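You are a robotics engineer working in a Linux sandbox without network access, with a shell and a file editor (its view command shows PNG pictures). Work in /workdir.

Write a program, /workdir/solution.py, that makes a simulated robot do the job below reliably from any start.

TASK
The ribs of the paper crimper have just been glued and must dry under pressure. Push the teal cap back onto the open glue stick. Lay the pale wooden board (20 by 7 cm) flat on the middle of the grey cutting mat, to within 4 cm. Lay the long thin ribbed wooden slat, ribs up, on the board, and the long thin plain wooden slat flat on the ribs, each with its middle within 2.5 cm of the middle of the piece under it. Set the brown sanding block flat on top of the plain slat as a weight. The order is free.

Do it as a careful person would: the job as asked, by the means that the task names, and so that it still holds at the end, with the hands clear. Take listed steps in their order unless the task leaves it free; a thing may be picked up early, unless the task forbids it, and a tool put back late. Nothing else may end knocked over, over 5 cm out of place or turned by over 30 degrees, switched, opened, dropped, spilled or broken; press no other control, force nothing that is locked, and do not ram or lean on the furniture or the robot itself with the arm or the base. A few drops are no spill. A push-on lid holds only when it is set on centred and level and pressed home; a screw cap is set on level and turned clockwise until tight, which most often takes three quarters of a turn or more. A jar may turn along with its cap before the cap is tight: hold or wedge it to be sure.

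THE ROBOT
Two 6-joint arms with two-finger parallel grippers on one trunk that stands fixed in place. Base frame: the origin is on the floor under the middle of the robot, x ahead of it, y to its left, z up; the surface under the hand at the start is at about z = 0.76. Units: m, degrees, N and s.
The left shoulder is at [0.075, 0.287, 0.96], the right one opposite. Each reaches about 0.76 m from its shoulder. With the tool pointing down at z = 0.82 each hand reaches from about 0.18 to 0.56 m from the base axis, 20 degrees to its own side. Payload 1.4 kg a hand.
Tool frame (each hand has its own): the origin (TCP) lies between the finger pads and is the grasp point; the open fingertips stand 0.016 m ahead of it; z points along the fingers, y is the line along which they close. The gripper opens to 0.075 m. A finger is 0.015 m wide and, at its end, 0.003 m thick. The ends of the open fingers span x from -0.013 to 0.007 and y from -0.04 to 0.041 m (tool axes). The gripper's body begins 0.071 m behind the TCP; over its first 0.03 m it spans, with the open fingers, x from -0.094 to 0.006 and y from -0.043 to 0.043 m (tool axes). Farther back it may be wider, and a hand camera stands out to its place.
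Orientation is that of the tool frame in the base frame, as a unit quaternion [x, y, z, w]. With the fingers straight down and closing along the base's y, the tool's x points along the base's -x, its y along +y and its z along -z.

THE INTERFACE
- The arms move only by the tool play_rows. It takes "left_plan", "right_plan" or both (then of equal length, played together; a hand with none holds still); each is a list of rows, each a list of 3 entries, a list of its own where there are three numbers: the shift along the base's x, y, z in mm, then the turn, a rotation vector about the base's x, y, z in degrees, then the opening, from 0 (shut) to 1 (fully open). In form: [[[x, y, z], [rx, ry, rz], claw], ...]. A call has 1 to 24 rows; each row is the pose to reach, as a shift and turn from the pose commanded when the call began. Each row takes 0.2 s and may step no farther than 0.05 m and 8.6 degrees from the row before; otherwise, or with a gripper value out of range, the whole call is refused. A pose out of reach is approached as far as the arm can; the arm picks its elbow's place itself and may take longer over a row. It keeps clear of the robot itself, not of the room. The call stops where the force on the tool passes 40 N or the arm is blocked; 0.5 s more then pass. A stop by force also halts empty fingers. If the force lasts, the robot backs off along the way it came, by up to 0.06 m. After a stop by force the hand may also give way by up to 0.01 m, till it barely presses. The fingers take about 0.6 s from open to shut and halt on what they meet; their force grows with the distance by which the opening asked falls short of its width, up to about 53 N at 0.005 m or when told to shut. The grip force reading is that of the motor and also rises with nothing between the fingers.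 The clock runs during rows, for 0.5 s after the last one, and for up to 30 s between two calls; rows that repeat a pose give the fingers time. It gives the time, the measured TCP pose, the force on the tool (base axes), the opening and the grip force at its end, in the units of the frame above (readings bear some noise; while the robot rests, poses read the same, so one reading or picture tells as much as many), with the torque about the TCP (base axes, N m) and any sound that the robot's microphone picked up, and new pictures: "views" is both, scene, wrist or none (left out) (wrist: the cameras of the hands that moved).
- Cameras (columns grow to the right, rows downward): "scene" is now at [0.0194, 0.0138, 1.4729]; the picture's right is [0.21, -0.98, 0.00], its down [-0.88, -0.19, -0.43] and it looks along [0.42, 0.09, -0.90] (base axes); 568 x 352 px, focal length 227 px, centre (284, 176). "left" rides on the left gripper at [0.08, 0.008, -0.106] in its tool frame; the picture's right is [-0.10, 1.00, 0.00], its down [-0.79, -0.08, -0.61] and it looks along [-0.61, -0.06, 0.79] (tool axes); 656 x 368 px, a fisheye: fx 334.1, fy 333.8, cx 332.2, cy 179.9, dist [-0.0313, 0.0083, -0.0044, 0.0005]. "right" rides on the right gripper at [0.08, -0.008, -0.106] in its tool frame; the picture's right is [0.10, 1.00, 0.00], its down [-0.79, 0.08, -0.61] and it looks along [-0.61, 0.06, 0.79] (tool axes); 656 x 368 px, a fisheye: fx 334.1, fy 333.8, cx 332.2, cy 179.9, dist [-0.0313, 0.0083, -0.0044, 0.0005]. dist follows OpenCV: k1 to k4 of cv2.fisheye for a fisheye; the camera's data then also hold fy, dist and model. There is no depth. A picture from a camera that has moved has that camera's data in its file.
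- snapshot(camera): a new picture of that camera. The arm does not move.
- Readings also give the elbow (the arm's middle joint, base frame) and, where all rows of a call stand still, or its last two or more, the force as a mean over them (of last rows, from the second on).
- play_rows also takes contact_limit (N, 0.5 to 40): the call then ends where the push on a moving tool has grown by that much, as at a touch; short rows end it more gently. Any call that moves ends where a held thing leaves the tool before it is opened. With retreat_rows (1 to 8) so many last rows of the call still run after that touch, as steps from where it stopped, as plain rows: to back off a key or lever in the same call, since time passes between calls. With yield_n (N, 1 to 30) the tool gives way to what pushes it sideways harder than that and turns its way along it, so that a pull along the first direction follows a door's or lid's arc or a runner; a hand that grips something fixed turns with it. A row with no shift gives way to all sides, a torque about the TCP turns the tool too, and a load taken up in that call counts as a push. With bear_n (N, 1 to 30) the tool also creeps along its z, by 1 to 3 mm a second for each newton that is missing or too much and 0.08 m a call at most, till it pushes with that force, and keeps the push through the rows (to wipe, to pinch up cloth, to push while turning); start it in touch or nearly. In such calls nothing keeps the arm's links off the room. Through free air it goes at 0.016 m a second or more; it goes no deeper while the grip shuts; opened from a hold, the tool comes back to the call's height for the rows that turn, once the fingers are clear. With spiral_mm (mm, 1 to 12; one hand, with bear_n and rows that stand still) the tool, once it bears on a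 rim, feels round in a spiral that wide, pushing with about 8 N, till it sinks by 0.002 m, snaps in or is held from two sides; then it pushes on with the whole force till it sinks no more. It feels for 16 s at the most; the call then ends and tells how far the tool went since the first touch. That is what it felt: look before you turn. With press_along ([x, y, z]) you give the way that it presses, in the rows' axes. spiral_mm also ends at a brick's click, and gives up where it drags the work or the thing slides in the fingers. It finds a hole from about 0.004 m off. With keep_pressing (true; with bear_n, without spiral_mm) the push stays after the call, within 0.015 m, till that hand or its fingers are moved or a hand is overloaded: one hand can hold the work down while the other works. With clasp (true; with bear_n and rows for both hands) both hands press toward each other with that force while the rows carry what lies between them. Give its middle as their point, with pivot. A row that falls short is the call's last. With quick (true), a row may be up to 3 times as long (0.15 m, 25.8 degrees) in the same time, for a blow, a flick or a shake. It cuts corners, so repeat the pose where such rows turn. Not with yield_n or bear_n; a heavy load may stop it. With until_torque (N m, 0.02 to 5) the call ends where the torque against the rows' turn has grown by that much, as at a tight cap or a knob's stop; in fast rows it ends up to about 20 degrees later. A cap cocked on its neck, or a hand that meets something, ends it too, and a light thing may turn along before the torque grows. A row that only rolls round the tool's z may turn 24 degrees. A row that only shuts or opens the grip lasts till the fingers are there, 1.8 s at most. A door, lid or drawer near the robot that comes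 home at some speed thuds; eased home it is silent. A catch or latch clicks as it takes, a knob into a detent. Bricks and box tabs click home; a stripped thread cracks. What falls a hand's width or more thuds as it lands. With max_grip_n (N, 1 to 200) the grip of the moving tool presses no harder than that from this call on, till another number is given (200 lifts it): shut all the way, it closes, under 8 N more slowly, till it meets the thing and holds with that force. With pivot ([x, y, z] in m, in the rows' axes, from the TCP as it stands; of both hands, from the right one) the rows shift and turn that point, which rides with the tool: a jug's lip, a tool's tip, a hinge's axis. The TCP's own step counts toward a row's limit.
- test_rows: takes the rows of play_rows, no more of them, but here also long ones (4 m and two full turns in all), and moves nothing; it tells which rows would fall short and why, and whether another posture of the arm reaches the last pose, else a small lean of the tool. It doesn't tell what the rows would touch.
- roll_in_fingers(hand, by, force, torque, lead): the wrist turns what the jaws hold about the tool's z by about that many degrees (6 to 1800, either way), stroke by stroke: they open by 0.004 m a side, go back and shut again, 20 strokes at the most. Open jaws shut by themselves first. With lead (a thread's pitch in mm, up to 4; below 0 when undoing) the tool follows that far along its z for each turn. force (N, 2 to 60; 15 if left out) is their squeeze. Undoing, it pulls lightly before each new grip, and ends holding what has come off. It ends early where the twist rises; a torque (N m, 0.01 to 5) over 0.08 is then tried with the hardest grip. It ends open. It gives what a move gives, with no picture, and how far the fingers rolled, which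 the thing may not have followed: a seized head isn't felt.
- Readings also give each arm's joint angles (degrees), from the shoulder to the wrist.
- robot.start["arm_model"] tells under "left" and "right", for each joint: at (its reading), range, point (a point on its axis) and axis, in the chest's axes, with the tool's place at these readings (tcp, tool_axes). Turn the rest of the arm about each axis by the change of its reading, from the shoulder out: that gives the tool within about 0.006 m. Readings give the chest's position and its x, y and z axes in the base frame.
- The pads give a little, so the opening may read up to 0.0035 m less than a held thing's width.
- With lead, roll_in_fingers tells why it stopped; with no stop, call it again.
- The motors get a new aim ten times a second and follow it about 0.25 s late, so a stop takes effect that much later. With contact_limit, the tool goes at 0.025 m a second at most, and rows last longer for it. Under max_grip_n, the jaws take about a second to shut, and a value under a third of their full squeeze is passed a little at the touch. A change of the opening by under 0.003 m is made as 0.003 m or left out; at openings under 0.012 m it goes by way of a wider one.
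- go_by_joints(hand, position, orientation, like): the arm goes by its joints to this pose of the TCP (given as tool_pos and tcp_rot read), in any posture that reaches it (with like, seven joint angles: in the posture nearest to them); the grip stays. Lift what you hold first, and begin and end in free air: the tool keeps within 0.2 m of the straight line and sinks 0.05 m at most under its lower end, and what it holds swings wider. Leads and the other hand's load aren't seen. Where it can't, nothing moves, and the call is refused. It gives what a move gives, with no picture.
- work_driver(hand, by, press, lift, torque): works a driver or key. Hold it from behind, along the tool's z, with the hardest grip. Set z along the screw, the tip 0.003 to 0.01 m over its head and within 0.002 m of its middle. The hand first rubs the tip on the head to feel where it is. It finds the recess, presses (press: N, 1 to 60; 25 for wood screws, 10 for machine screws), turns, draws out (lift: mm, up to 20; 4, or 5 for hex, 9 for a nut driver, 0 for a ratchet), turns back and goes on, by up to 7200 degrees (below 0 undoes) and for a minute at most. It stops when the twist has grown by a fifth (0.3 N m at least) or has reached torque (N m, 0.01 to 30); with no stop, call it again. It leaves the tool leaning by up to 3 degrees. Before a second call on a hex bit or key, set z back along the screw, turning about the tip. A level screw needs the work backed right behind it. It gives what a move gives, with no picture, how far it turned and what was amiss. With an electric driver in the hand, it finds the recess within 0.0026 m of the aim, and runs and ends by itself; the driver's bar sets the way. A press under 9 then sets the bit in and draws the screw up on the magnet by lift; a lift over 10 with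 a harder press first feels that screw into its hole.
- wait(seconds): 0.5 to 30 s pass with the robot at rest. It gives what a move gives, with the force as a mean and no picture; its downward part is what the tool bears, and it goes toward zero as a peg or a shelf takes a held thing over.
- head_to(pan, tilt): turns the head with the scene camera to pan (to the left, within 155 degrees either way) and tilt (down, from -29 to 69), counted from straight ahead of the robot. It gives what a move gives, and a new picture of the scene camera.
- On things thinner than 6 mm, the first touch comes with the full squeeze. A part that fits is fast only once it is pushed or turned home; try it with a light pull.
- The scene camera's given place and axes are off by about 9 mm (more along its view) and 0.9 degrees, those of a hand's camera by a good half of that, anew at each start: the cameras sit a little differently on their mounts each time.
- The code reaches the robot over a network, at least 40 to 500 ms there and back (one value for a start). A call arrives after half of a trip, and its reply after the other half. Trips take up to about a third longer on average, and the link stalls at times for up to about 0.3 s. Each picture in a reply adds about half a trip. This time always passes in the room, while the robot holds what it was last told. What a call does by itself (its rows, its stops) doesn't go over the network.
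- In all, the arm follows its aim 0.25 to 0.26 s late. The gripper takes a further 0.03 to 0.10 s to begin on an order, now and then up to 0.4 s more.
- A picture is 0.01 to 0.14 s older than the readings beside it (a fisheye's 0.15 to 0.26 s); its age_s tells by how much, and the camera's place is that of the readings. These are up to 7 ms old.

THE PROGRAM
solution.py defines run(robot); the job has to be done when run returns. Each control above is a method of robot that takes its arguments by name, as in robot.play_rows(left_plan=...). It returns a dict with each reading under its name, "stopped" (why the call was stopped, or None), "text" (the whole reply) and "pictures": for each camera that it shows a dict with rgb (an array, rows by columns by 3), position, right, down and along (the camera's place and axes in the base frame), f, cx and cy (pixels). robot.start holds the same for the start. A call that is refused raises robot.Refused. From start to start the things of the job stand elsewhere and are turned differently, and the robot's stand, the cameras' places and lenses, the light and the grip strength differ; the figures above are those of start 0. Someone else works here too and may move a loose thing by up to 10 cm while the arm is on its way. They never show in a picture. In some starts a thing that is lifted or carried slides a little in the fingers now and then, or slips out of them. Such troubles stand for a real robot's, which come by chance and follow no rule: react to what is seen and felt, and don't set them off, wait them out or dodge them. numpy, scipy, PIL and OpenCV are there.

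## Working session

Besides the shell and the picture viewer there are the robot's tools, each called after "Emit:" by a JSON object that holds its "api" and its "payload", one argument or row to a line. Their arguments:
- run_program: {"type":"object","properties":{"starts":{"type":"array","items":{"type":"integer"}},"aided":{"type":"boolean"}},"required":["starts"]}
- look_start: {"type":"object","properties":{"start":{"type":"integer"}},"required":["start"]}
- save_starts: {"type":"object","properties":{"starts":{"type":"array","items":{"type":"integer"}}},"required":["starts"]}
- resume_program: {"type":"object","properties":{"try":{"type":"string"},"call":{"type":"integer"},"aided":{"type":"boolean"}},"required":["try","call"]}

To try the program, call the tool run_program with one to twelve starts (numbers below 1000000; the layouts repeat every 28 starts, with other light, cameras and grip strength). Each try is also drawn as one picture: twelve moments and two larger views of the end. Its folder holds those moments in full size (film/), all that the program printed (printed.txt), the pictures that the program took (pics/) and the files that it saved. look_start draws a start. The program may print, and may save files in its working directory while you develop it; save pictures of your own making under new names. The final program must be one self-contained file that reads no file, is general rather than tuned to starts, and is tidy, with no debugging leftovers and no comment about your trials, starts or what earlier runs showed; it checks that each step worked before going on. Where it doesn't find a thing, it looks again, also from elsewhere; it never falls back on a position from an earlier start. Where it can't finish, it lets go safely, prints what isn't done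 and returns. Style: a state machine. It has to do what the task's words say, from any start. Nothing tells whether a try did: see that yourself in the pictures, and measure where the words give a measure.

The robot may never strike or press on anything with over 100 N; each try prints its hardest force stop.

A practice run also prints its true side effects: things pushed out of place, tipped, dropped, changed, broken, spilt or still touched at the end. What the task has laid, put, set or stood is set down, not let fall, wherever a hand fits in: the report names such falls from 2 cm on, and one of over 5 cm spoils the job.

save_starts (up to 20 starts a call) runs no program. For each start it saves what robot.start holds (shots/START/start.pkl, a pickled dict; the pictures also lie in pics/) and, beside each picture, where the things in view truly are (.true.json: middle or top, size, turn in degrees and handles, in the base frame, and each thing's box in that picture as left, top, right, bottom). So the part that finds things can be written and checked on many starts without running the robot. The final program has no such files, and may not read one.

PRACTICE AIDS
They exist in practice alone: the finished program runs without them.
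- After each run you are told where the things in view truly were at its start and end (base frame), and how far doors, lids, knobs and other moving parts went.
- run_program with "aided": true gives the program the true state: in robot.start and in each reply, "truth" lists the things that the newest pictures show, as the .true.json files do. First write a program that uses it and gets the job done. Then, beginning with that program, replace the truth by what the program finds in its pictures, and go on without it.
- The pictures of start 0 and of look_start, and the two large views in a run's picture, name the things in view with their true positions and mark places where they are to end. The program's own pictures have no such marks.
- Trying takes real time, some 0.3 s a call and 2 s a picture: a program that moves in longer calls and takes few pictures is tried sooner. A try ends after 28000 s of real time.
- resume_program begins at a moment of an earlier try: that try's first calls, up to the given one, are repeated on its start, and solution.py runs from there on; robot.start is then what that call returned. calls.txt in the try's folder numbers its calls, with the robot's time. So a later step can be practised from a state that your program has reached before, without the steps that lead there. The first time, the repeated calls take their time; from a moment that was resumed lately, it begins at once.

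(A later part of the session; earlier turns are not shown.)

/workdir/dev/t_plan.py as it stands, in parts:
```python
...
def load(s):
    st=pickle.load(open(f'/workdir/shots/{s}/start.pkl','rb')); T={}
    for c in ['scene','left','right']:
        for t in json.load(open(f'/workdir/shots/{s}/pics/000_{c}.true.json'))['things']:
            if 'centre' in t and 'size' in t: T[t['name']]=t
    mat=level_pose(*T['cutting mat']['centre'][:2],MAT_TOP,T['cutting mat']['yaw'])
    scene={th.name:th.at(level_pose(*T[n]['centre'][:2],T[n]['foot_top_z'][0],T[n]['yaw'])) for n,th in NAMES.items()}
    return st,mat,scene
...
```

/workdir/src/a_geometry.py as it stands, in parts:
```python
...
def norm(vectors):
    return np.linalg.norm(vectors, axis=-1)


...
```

Emit:
{"api": "run_program", "payload": {
  "starts": [180,181,182,183,184,185,186,187,188,189,190,191]
}}

```text
start 180: the program ran to its end; ended at 563 s after 262 calls; force stops 0; side effects: none; picture: runs/046_start180/film.png
truly, at the start (base frame, m): glue stick middle [0.45, 0.127, 0.806], turned -83.0 degrees; scrap board middle [0.424, -0.134, 0.768], turned 144.0 degrees; cutting mat top [0.482, -0.017, 0.762], turned -45.0 degrees; three-rib crimper slat middle [0.681, -0.135, 0.762], turned 45.0 degrees; spare slat middle [0.348, 0.249, 0.762], turned 45.0 degrees; sanding block middle [0.498, 0.024, 0.777], turned -73.0 degrees; glue stick cap middle [0.297, -0.056, 0.774], turned -45.0 degrees; cutting mat middle [0.482, -0.017, 0.761], turned -45.0 degrees; finished prop bag middle [0.637, 0.495, 0.783]
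truly, at the end (base frame, m): glue stick middle [0.45, 0.128, 0.806], turned -83.0 degrees; scrap board middle [0.481, -0.016, 0.768], turned -180.0 degrees; cutting mat top [0.482, -0.017, 0.762], turned -45.0 degrees; three-rib crimper slat middle [0.481, -0.016, 0.776], turned 0.0 degrees; spare slat middle [0.48, -0.015, 0.78], turned 0.0 degrees; sanding block middle [0.48, -0.016, 0.797], turned 0.0 degrees; glue stick cap middle [0.45, 0.128, 0.844], turned -30.0 degrees
truly, parts that move: pen button slides from 0 (shut) to 5 (open) mm: -0 at the start, -0 to -0 on the way, -0 at the end; spring clamp arm turns from 0 (shut) to 36 (open) degrees: -0 at the start, -0 to -0 on the way, -0 at the end; spring clamp arm turns from 0 (shut) to 36 (open) degrees: -0 at the start, -0 to -0 on the way, -0 at the end; spring clamp arm turns from 0 (shut) to 36 (open) degrees: -0 at the start, -0 to -0 on the way, -0 at the end
Done: the cap is on, and the board, both slats and the block are stacked on the mat.

start 181: the program ran to its end; ended at 581 s after 254 calls; force stops 0; side effects: none; picture: runs/046_start181/film.png
truly, at the start (base frame, m): glue stick middle [0.349, 0.069, 0.806], turned -72.0 degrees; scrap board middle [0.388, -0.141, 0.768], turned -15.0 degrees; cutting mat top [0.446, 0.019, 0.762], turned -45.0 degrees; three-rib crimper slat middle [0.704, -0.146, 0.762], turned 45.0 degrees; spare slat middle [0.245, 0.104, 0.762], turned 45.0 degrees; sanding block middle [0.469, 0.088, 0.777], turned 142.0 degrees; glue stick cap middle [0.262, -0.021, 0.774], turned -45.0 degrees; cutting mat middle [0.446, 0.019, 0.761], turned -45.0 degrees; pen button middle [0.576, -0.41, 0.767], slid to -0.0 (shut 0.0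, open 0.005); ballpoint pen middle [0.629, -0.371, 0.768], turned -144.0 degrees
truly, at the end (base frame, m): glue stick middle [0.349, 0.069, 0.806], turned -72.0 degrees; scrap board middle [0.445, 0.018, 0.768], turned 30.0 degrees; three-rib crimper slat middle [0.446, 0.018, 0.776], turned 30.0 degrees; spare slat middle [0.445, 0.018, 0.78], turned -150.0 degrees; sanding block middle [0.444, 0.018, 0.797], turned -150.0 degrees; pen button middle [0.576, -0.41, 0.767], slid to -0.0 (shut 0.0, open 0.005); glue stick cap middle [0.349, 0.069, 0.844], turned -106.0 degrees; finished prop bag middle [0.601, 0.53, 0.783]
truly, parts that move: pen button slides from 0 (shut) to 5 (open) mm: -0 at the start, -0 to -0 on the way, -0 at the end; spring clamp arm turns from 0 (shut) to 36 (open) degrees: -0 at the start, -0 to -0 on the way, -0 at the end; spring clamp arm turns from 0 (shut) to 36 (open) degrees: -0 at the start, -0 to -0 on the way, -0 at the end; spring clamp arm turns from 0 (shut) to 36 (open) degrees: -0 at the start, -0 to -0 on the way, -0 at the end
Done: the cap is on, and the board, both slats and the block are stacked on the mat.

start 182: the program ran to its end; ended at 511 s after 250 calls; force stops 0; side effects: none; picture: runs/046_start182/film.png
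truly, at the start (base frame, m): glue stick middle [0.415, 0.029, 0.806], turned -59.0 degrees; scrap board middle [0.494, -0.153, 0.768], turned -112.0 degrees; cutting mat top [0.517, 0.019, 0.762], turned -45.0 degrees; three-rib crimper slat middle [0.772, -0.161, 0.762], turned 45.0 degrees; spare slat middle [0.43, 0.228, 0.762], turned 45.0 degrees; sanding block middle [0.602, 0.157, 0.777], turned 83.0 degrees; glue stick cap middle [0.332, -0.021, 0.774], turned -45.0 degrees; cutting mat middle [0.517, 0.019, 0.761], turned -45.0 degrees
truly, at the end (base frame, m): glue stick middle [0.415, 0.029, 0.806], turned -59.0 degrees; scrap board middle [0.517, -0.007, 0.768], turned -160.0 degrees; cutting mat top [0.517, 0.019, 0.762], turned -45.0 degrees; three-rib crimper slat middle [0.516, -0.005, 0.776], turned 21.0 degrees; spare slat middle [0.518, -0.006, 0.78], turned 20.0 degrees; sanding block middle [0.516, -0.007, 0.797], turned -159.0 degrees; glue stick cap middle [0.415, 0.029, 0.844], turned -45.0 degrees
truly, parts that move: pen button slides from 0 (shut) to 5 (open) mm: -0 at the start, -0 to -0 on the way, -0 at the end; spring clamp arm turns from 0 (shut) to 36 (open) degrees: -0 at the start, -0 to -0 on the way, -0 at the end; spring clamp arm turns from 0 (shut) to 36 (open) degrees: -0 at the start, -0 to -0 on the way, -0 at the end; spring clamp arm turns from 0 (shut) to 36 (open) degrees: -0 at the start, -0 to -0 on the way, -0 at the end
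Done: the cap is on, and the board, both slats and the block are stacked on the mat.

start 183: the program ran to its end; ended at 426 s after 215 calls; force stops 0; side effects: none; picture: runs/046_start183/film.png
truly, at the start (base frame, m): glue stick middle [0.449, 0.151, 0.806], turned 60.0 degrees; scrap board middle [0.507, -0.051, 0.768], turned -148.0 degrees; cutting mat top [0.517, 0.019, 0.762], turned -45.0 degrees; three-rib crimper slat middle [0.739, -0.04, 0.762], turned 45.0 degrees; spare slat middle [0.392, 0.202, 0.762], turned 45.0 degrees; sanding block middle [0.591, 0.169, 0.777], turned 145.0 degrees; glue stick cap middle [0.332, -0.021, 0.774], turned -45.0 degrees; cutting mat middle [0.517, 0.019, 0.761], turned -45.0 degrees
truly, at the end (base frame, m): glue stick middle [0.449, 0.151, 0.806], turned 60.0 degrees; scrap board middle [0.516, 0.018, 0.768], turned -171.0 degrees; three-rib crimper slat middle [0.518, 0.018, 0.776], turned 9.0 degrees; spare slat middle [0.517, 0.018, 0.78], turned 9.0 degrees; sanding block middle [0.515, 0.018, 0.797], turned -171.0 degrees; glue stick cap middle [0.449, 0.151, 0.844], turned -46.0 degrees
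truly, parts that move: pen button slides from 0 (shut) to 5 (open) mm: -0 at the start, -0 to -0 on the way, -0 at the end; spring clamp arm turns from 0 (shut) to 36 (open) degrees: -0 at the start, -0 to -0 on the way, -0 at the end; spring clamp arm turns from 0 (shut) to 36 (open) degrees: -0 at the start, -0 to -0 on the way, -0 at the end; spring clamp arm turns from 0 (shut) to 36 (open) degrees: -0 at the start, -0 to -0 on the way, -0 at the end
Done: the cap is on, and the board, both slats and the block are stacked on the mat.

start 184: the program ran to its end; ended at 579 s after 243 calls; force stops 0; side effects: none; picture: runs/046_start184/film.png
truly, at the start (base frame, m): glue stick middle [0.47, -0.025, 0.806], turned 40.0 degrees; scrap board middle [0.51, -0.166, 0.768], turned 33.0 degrees; cutting mat top [0.517, -0.052, 0.762], turned -45.0 degrees; three-rib crimper slat middle [0.707, -0.151, 0.762], turned 45.0 degrees; spare slat middle [0.354, 0.139, 0.762], turned 45.0 degrees; sanding block middle [0.503, 0.082, 0.777], turned 144.0 degrees; glue stick cap middle [0.332, -0.092, 0.774], turned -45.0 degrees; cutting mat middle [0.517, -0.052, 0.761], turned -45.0 degrees
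truly, at the end (base frame, m): glue stick middle [0.469, -0.025, 0.806], turned 40.0 degrees; scrap board middle [0.536, -0.07, 0.768], turned 20.0 degrees; cutting mat top [0.517, -0.052, 0.762], turned -45.0 degrees; three-rib crimper slat middle [0.537, -0.069, 0.776], turned 21.0 degrees; spare slat middle [0.535, -0.07, 0.78], turned 21.0 degrees; sanding block middle [0.534, -0.07, 0.797], turned -159.0 degrees; glue stick cap middle [0.469, -0.025, 0.844], turned 1.0 degrees
truly, parts that move: pen button slides from 0 (shut) to 5 (open) mm: -0 at the start, -0 to -0 on the way, -0 at the end; spring clamp arm turns from 0 (shut) to 36 (open) degrees: -0 at the start, -0 to -0 on the way, -0 at the end; spring clamp arm turns from 0 (shut) to 36 (open) degrees: -0 at the start, -0 to -0 on the way, -0 at the end; spring clamp arm turns from 0 (shut) to 36 (open) degrees: -0 at the start, -0 to -0 on the way, -0 at the end
Done: the cap is on, and the board, both slats and the block are stacked on the mat.

start 185: the program ran to its end; ended at 453 s after 219 calls; force stops 0; side effects: none; picture: runs/046_start185/film.png
truly, at the start (base frame, m): glue stick middle [0.399, -0.004, 0.806], turned 69.0 degrees; scrap board middle [0.506, -0.175, 0.768], turned 81.0 degrees; cutting mat top [0.482, -0.088, 0.762], turned -45.0 degrees; three-rib crimper slat middle [0.663, -0.356, 0.762], turned 45.0 degrees; spare slat middle [0.298, 0.026, 0.762], turned 45.0 degrees; sanding block middle [0.505, 0.064, 0.777], turned 106.0 degrees; glue stick cap middle [0.297, -0.127, 0.774], turned -45.0 degrees; cutting mat middle [0.482, -0.088, 0.761], turned -45.0 degrees; finished prop bag middle [0.637, 0.424, 0.783]
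truly, at the end (base frame, m): glue stick middle [0.398, -0.004, 0.806], turned 69.0 degrees; scrap board middle [0.479, -0.113, 0.768], turned -10.0 degrees; three-rib crimper slat middle [0.479, -0.113, 0.776], turned -10.0 degrees; spare slat middle [0.476, -0.113, 0.78], turned -10.0 degrees; sanding block middle [0.475, -0.113, 0.797], turned 170.0 degrees; glue stick cap middle [0.398, -0.004, 0.844], turned 15.0 degrees; cutting mat middle [0.482, -0.088, 0.761], turned -45.0 degrees; finished prop bag middle [0.637, 0.424, 0.783]
truly, parts that move: pen button slides from 0 (shut) to 5 (open) mm: -0 at the start, -0 to -0 on the way, -0 at the end; spring clamp arm turns from 0 (shut) to 36 (open) degrees: -0 at the start, -0 to -0 on the way, -0 at the end; spring clamp arm turns from 0 (shut) to 36 (open) degrees: -0 at the start, -0 to -0 on the way, -0 at the end; spring clamp arm turns from 0 (shut) to 36 (open) degrees: -0 at the start, -0 to -0 on the way, -0 at the end
Done: the cap is on, and the board, both slats and the block are stacked on the mat.

start 186: the program ran to its end; ended at 474 s after 247 calls; force stops 0; side effects: none; picture: runs/046_start186/film.png
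truly, at the start (base frame, m): glue stick middle [0.365, -0.133, 0.806], turned 143.0 degrees; scrap board middle [0.474, -0.162, 0.768], turned 61.0 degrees; cutting mat top [0.482, -0.017, 0.762], turned -45.0 degrees; three-rib crimper slat middle [0.598, -0.275, 0.762], turned 45.0 degrees; spare slat middle [0.312, 0.153, 0.762], turned 45.0 degrees; sanding block middle [0.487, 0.012, 0.777], turned 45.0 degrees; glue stick cap middle [0.297, -0.057, 0.774], turned -45.0 degrees; cutting mat middle [0.482, -0.017, 0.761], turned -45.0 degrees; ballpoint pen middle [0.665, -0.406, 0.768], turned -144.0 degrees
truly, at the end (base frame, m): glue stick middle [0.365, -0.133, 0.806], turned 143.0 degrees; scrap board middle [0.48, -0.016, 0.768], turned 11.0 degrees; three-rib crimper slat middle [0.48, -0.015, 0.776], turned 11.0 degrees; spare slat middle [0.477, -0.015, 0.78], turned 11.0 degrees; sanding block middle [0.476, -0.015, 0.797], turned 11.0 degrees; glue stick cap middle [0.365, -0.133, 0.844], turned -60.0 degrees; pen button middle [0.612, -0.445, 0.767], slid to -0.0 (shut 0.0, open 0.005)
truly, parts that move: pen button slides from 0 (shut) to 5 (open) mm: -0 at the start, -0 to -0 on the way, -0 at the end; spring clamp arm turns from 0 (shut) to 36 (open) degrees: -0 at the start, -0 to -0 on the way, -0 at the end; spring clamp arm turns from 0 (shut) to 36 (open) degrees: -0 at the start, -0 to -0 on the way, -0 at the end; spring clamp arm turns from 0 (shut) to 36 (open) degrees: -0 at the start, -0 to -0 on the way, -0 at the end
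Done: the cap is on, and the board, both slats and the block are stacked on the mat.

start 187: the program ran to its end; ended at 508 s after 261 calls; force stops 0; side effects: none; picture: runs/046_start187/film.png
truly, at the start (base frame, m): glue stick middle [0.429, 0.032, 0.806], turned 13.0 degrees; scrap board middle [0.471, -0.089, 0.768], turned 83.0 degrees; cutting mat top [0.482, -0.017, 0.762], turned -45.0 degrees; three-rib crimper slat middle [0.66, -0.308, 0.762], turned 45.0 degrees; spare slat middle [0.363, 0.177, 0.762], turned 45.0 degrees; sanding block middle [0.542, 0.138, 0.777], turned 39.0 degrees; glue stick cap middle [0.297, -0.057, 0.774], turned -45.0 degrees; cutting mat middle [0.482, -0.017, 0.761], turned -45.0 degrees; ballpoint pen middle [0.665, -0.406, 0.768], turned -144.0 degrees
truly, at the end (base frame, m): glue stick middle [0.429, 0.032, 0.806], turned 13.0 degrees; scrap board middle [0.491, -0.026, 0.768], turned 0.0 degrees; three-rib crimper slat middle [0.49, -0.024, 0.776], turned 1.0 degrees; spare slat middle [0.487, -0.024, 0.78], turned 1.0 degrees; sanding block middle [0.488, -0.024, 0.797], turned 1.0 degrees
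truly, parts that move: pen button slides from 0 (shut) to 5 (open) mm: -0 at the start, -0 to -0 on the way, -0 at the end; spring clamp arm turns from 0 (shut) to 36 (open) degrees: -0 at the start, -0 to -0 on the way, -0 at the end; spring clamp arm turns from 0 (shut) to 36 (open) degrees: -0 at the start, -0 to -0 on the way, -0 at the end; spring clamp arm turns from 0 (shut) to 36 (open) degrees: -0 at the start, -0 to -0 on the way, -0 at the end
Done: the cap is on, and the board, both slats and the block are stacked on the mat.

start 188: the program ran to its end; ended at 479 s after 218 calls; force stops 0; side effects: none; picture: runs/046_start188/film.png
truly, at the start (base frame, m): glue stick middle [0.359, 0.035, 0.806], turned 52.0 degrees; scrap board middle [0.415, -0.085, 0.768], turned 164.0 degrees; cutting mat top [0.479, -0.002, 0.762], turned -90.0 degrees; three-rib crimper slat middle [0.542, -0.309, 0.762], turned 0.0 degrees; spare slat middle [0.388, 0.274, 0.762], turned 0.0 degrees; sanding block middle [0.573, 0.077, 0.777], turned 113.0 degrees; glue stick cap middle [0.32, 0.1, 0.774], turned -90.0 degrees; cutting mat middle [0.479, -0.002, 0.761], turned -90.0 degrees; pen button middle [0.268, -0.397, 0.767], slid to -0.0 (shut 0.0, open 0.005); ballpoint pen middle [0.333, -0.407, 0.768], turned 171.0 degrees
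truly, at the end (base frame, m): glue stick middle [0.359, 0.035, 0.806], turned 52.0 degrees; scrap board middle [0.479, -0.002, 0.768], turned 130.0 degrees; cutting mat top [0.479, -0.002, 0.762], turned -90.0 degrees; three-rib crimper slat middle [0.479, -0.004, 0.776], turned -50.0 degrees; spare slat middle [0.477, -0.001, 0.78], turned -50.0 degrees; sanding block middle [0.476, -0.001, 0.797], turned 130.0 degrees; pen button middle [0.268, -0.397, 0.767], slid to -0.0 (shut 0.0, open 0.005); ballpoint pen middle [0.333, -0.407, 0.768], turned 171.0 degrees; pink bag print middle [0.437, -0.551, 0.771], its own corners [[0.257, -0.733, 0.76], [0.671, -0.653, 0.76], [0.616, -0.369, 0.76], [0.202, -0.449, 0.76]], 100% lying open; glue stick cap middle [0.359, 0.035, 0.844], turned -90.0 degrees
truly, parts that move: pen button slides from 0 (shut) to 5 (open) mm: -0 at the start, -0 to -0 on the way, -0 at the end; spring clamp arm turns from 0 (shut) to 36 (open) degrees: -0 at the start, -0 to -0 on the way, -0 at the end; spring clamp arm turns from 0 (shut) to 36 (open) degrees: -0 at the start, -0 to -0 on the way, -0 at the end; spring clamp arm turns from 0 (shut) to 36 (open) degrees: -0 at the start, -0 to -0 on the way, -0 at the end
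Done: the cap is on, and the board, both slats and the block are stacked on the mat.

start 189: the program ran to its end; ended at 467 s after 249 calls; force stops 0; side effects: none; picture: runs/046_start189/film.png
truly, at the start (base frame, m): glue stick middle [0.49, 0.066, 0.806], turned -94.0 degrees; scrap board middle [0.458, -0.155, 0.768], turned -2.0 degrees; cutting mat top [0.517, 0.019, 0.762], turned -45.0 degrees; three-rib crimper slat middle [0.73, -0.042, 0.762], turned 45.0 degrees; spare slat middle [0.373, 0.265, 0.762], turned 45.0 degrees; sanding block middle [0.588, 0.063, 0.777], turned -138.0 degrees; glue stick cap middle [0.332, -0.021, 0.774], turned -45.0 degrees; cutting mat middle [0.517, 0.019, 0.761], turned -45.0 degrees
truly, at the end (base frame, m): glue stick middle [0.49, 0.066, 0.806], turned -94.0 degrees; scrap board middle [0.518, -0.006, 0.768], turned 62.0 degrees; cutting mat top [0.517, 0.019, 0.762], turned -45.0 degrees; three-rib crimper slat middle [0.517, -0.007, 0.776], turned 62.0 degrees; spare slat middle [0.519, -0.007, 0.78], turned 62.0 degrees; sanding block middle [0.517, -0.011, 0.797], turned -118.0 degrees
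truly, parts that move: pen button slides from 0 (shut) to 5 (open) mm: -0 at the start, -0 to -0 on the way, -0 at the end; spring clamp arm turns from 0 (shut) to 36 (open) degrees: -0 at the start, -0 to -0 on the way, -0 at the end; spring clamp arm turns from 0 (shut) to 36 (open) degrees: -0 at the start, -0 to -0 on the way, -0 at the end; spring clamp arm turns from 0 (shut) to 36 (open) degrees: -0 at the start, -0 to -0 on the way, -0 at the end
Done: the cap is on, and the board, both slats and the block are stacked on the mat.

start 190: the program ran to its end; ended at 435 s after 204 calls; force stops 0; side effects: none; picture: runs/046_start190/film.png
truly, at the start (base frame, m): glue stick middle [0.367, 0.04, 0.806], turned 40.0 degrees; scrap board middle [0.422, -0.132, 0.768], turned -9.0 degrees; cutting mat top [0.482, -0.017, 0.762], turned -45.0 degrees; three-rib crimper slat middle [0.727, -0.1, 0.762], turned 45.0 degrees; spare slat middle [0.371, 0.202, 0.762], turned 45.0 degrees; sanding block middle [0.459, 0.117, 0.777], turned -15.0 degrees; glue stick cap middle [0.297, -0.056, 0.774], turned -45.0 degrees; cutting mat middle [0.482, -0.017, 0.761], turned -45.0 degrees
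truly, at the end (base frame, m): glue stick middle [0.367, 0.041, 0.806], turned 40.0 degrees; scrap board middle [0.482, -0.017, 0.768], turned 21.0 degrees; three-rib crimper slat middle [0.481, -0.017, 0.776], turned 21.0 degrees; spare slat middle [0.481, -0.017, 0.78], turned 21.0 degrees; sanding block middle [0.48, -0.018, 0.797], turned 21.0 degrees; pen button middle [0.612, -0.445, 0.767], slid to -0.0 (shut 0.0, open 0.005); glue stick cap middle [0.367, 0.041, 0.844], turned -107.0 degrees
truly, parts that move: pen button slides from 0 (shut) to 5 (open) mm: -0 at the start, -0 to -0 on the way, -0 at the end; spring clamp arm turns from 0 (shut) to 36 (open) degrees: -0 at the start, -0 to -0 on the way, -0 at the end; spring clamp arm turns from 0 (shut) to 36 (open) degrees: -0 at the start, -0 to -0 on the way, -0 at the end; spring clamp arm turns from 0 (shut) to 36 (open) degrees: -0 at the start, -0 to -0 on the way, -0 at the end
Done: the cap is on, and the board, both slats and the block are stacked on the mat.

start 191: the program ran to its end; ended at 446 s after 214 calls; force stops 0; side effects: none; picture: runs/046_start191/film.png
truly, at the start (base frame, m): glue stick middle [0.242, -0.045, 0.806], turned -30.0 degrees; scrap board middle [0.549, -0.113, 0.768], turned 49.0 degrees; cutting mat top [0.482, -0.017, 0.762], turned -45.0 degrees; three-rib crimper slat middle [0.665, -0.264, 0.762], turned 45.0 degrees; spare slat middle [0.269, 0.12, 0.762], turned 45.0 degrees; sanding block middle [0.53, 0.108, 0.777], turned -77.0 degrees; glue stick cap middle [0.297, -0.057, 0.774], turned -45.0 degrees; cutting mat middle [0.482, -0.017, 0.761], turned -45.0 degrees; ballpoint pen middle [0.665, -0.406, 0.768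], turned -144.0 degrees
truly, at the end (base frame, m): glue stick middle [0.242, -0.046, 0.806], turned -30.0 degrees; scrap board middle [0.481, -0.018, 0.768], turned -10.0 degrees; cutting mat top [0.482, -0.017, 0.762], turned -45.0 degrees; three-rib crimper slat middle [0.481, -0.02, 0.776], turned -10.0 degrees; spare slat middle [0.48, -0.021, 0.78], turned 170.0 degrees; sanding block middle [0.479, -0.02, 0.797], turned -10.0 degrees; glue stick cap middle [0.242, -0.046, 0.844], turned 1.0 degrees
truly, parts that move: pen button slides from 0 (shut) to 5 (open) mm: -0 at the start, -0 to -0 on the way, -0 at the end; spring clamp arm turns from 0 (shut) to 36 (open) degrees: -0 at the start, -0 to -0 on the way, -0 at the end; spring clamp arm turns from 0 (shut) to 36 (open) degrees: -0 at the start, -0 to -0 on the way, -0 at the end; spring clamp arm turns from 0 (shut) to 36 (open) degrees: -0 at the start, -0 to -0 on the way, -0 at the end
Done: the cap is on, and the board, both slats and the block are stacked on the mat.
```

View /workdir/runs/046_start187/film.png

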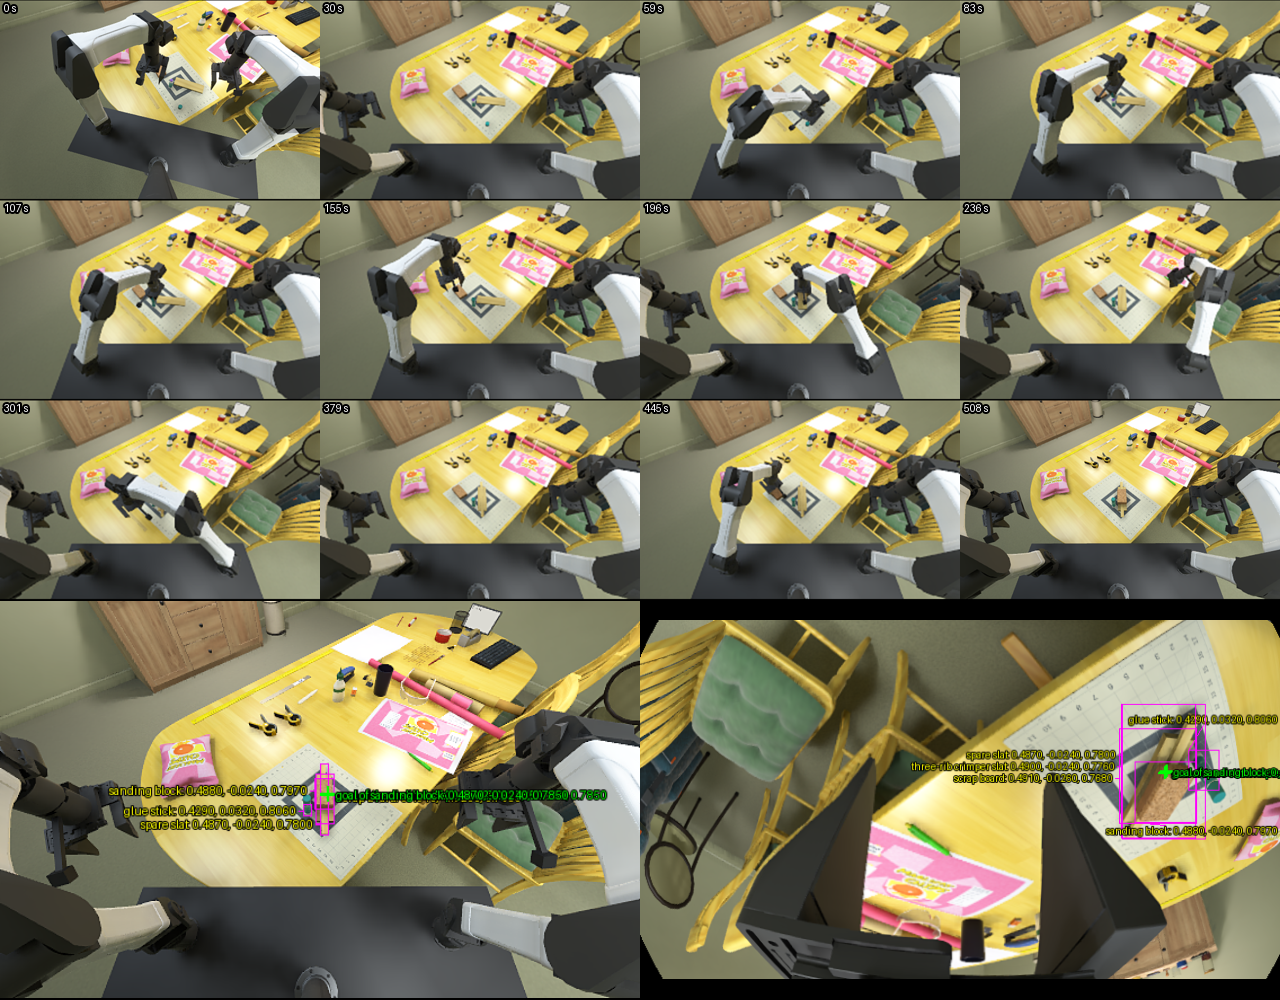

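View /workdir/runs/046_start189/film.png

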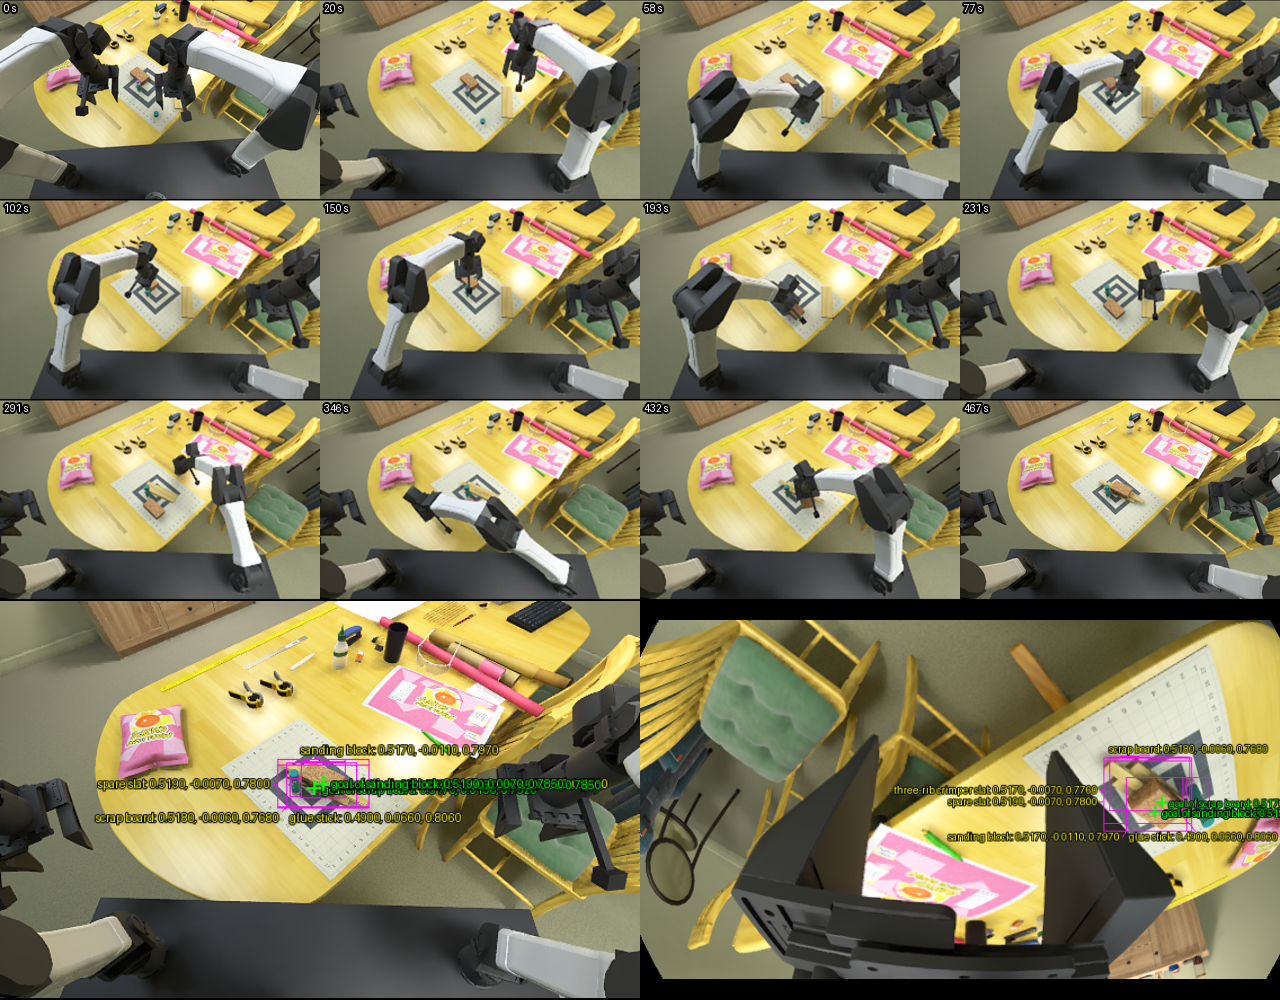

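```bash
cd /workdir && head -c 600 runs/046_start187/calls.txt; echo; grep -il "snap\b" runs/046_*/calls.txt | wc -l; grep -ic "thud\|left the\|slip" runs/046_*/calls.txt | tr '\n' ' '; echo; cat runs/046_*/printed.txt | sort | uniq -c; ls runs/046_start187/pics | grep png | tail -6; python3 - <<'E'
import json,glob,numpy as np,cv2
tiles=[]
for s,p in ((187,(.429,.032)),(189,(.49,.066)),(184,(.469,-.025))):
    best=[]
    for f in sorted(glob.glob(f'/workdir/runs/046_start{s}/pics/*_[lr]*.json'))[-14:]:
        c=json.load(open(f))
        if 'position' not in c: continue
        v=np.array([*p,.82])-c['position']; x,y,z=v@np.array(c['right']),v@np.array(c['down']),v@np.array(c['along'])
        r=np.hypot(x,y); th=np.arctan2(r,z); u,w=c['cx']+c['f']*th*x/r,c['cy']+c['f']*th*y/r
        if 70<u<586 and 70<w<230: best.append((np.linalg.norm(v),f,int(u),int(w)))
    for d,f,u,w in sorted(best)[:2]:
        im=cv2.imread(f[:-4]+'png')[w-70:w+70,u-70:u+70]; im=cv2.resize(im,(280,280),interpolation=cv2.INTER_CUBIC); cv2.putText(im,str(s),(4,18),0,.6,(0,0,255),2); tiles.append(im)
cv2.imwrite('/tmp/m.png',np.hstack(tiles))
E
```

```text
1 4.3 s play_rows
2 7.1 s play_rows
3 8.4 s head_to
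4 20.8 s play_rows
5 22.0 s wait
6 23.1 s wait
7 23.2 s snapshot
8 29.8 s play_rows
9 34.7 s play_rows
10 38.9 s play_rows
11 40.0 s wait
12 40.2 s snapshot
13 51.2 s play_rows
14 52.3 s wait
15 52.5 s snapshot
16 54.5 s play_rows
17 59.0 s play_rows
18 60.1 s wait
19 60.2 s snapshot
20 62.1 s play_rows
21 63.8 s play_rows
22 66.0 s play_rows
23 67.4 s play_rows
24 68.5 s wait
25 68.7 s snapshot
26 72.5 s play_rows
27 73.6 s wait
28 73.7 s snapshot
29 77.5 s play_rows
30 78.7 s wait
31 78.8 s snapshot
32 82.0 s play_rows
33 83.1 s wait
34 83.
0
runs/046_start180/calls.txt:0 runs/046_start181/calls.txt:0 runs/046_start182/calls.txt:0 runs/046_start183/calls.txt:0 runs/046_start184/calls.txt:0 runs/046_start185/calls.txt:0 runs/046_start186/calls.txt:0 runs/046_start187/calls.txt:0 runs/046_start188/calls.txt:0 runs/046_start189/calls.txt:0 runs/046_start190/calls.txt:0 runs/046_start191/calls.txt:0 
     12 Done: the cap is on, and the board, both slats and the block are stacked on the mat.
279_left.png
282_left.png
285_left.png
291_left.png
295_left.png
298_scene.png
```

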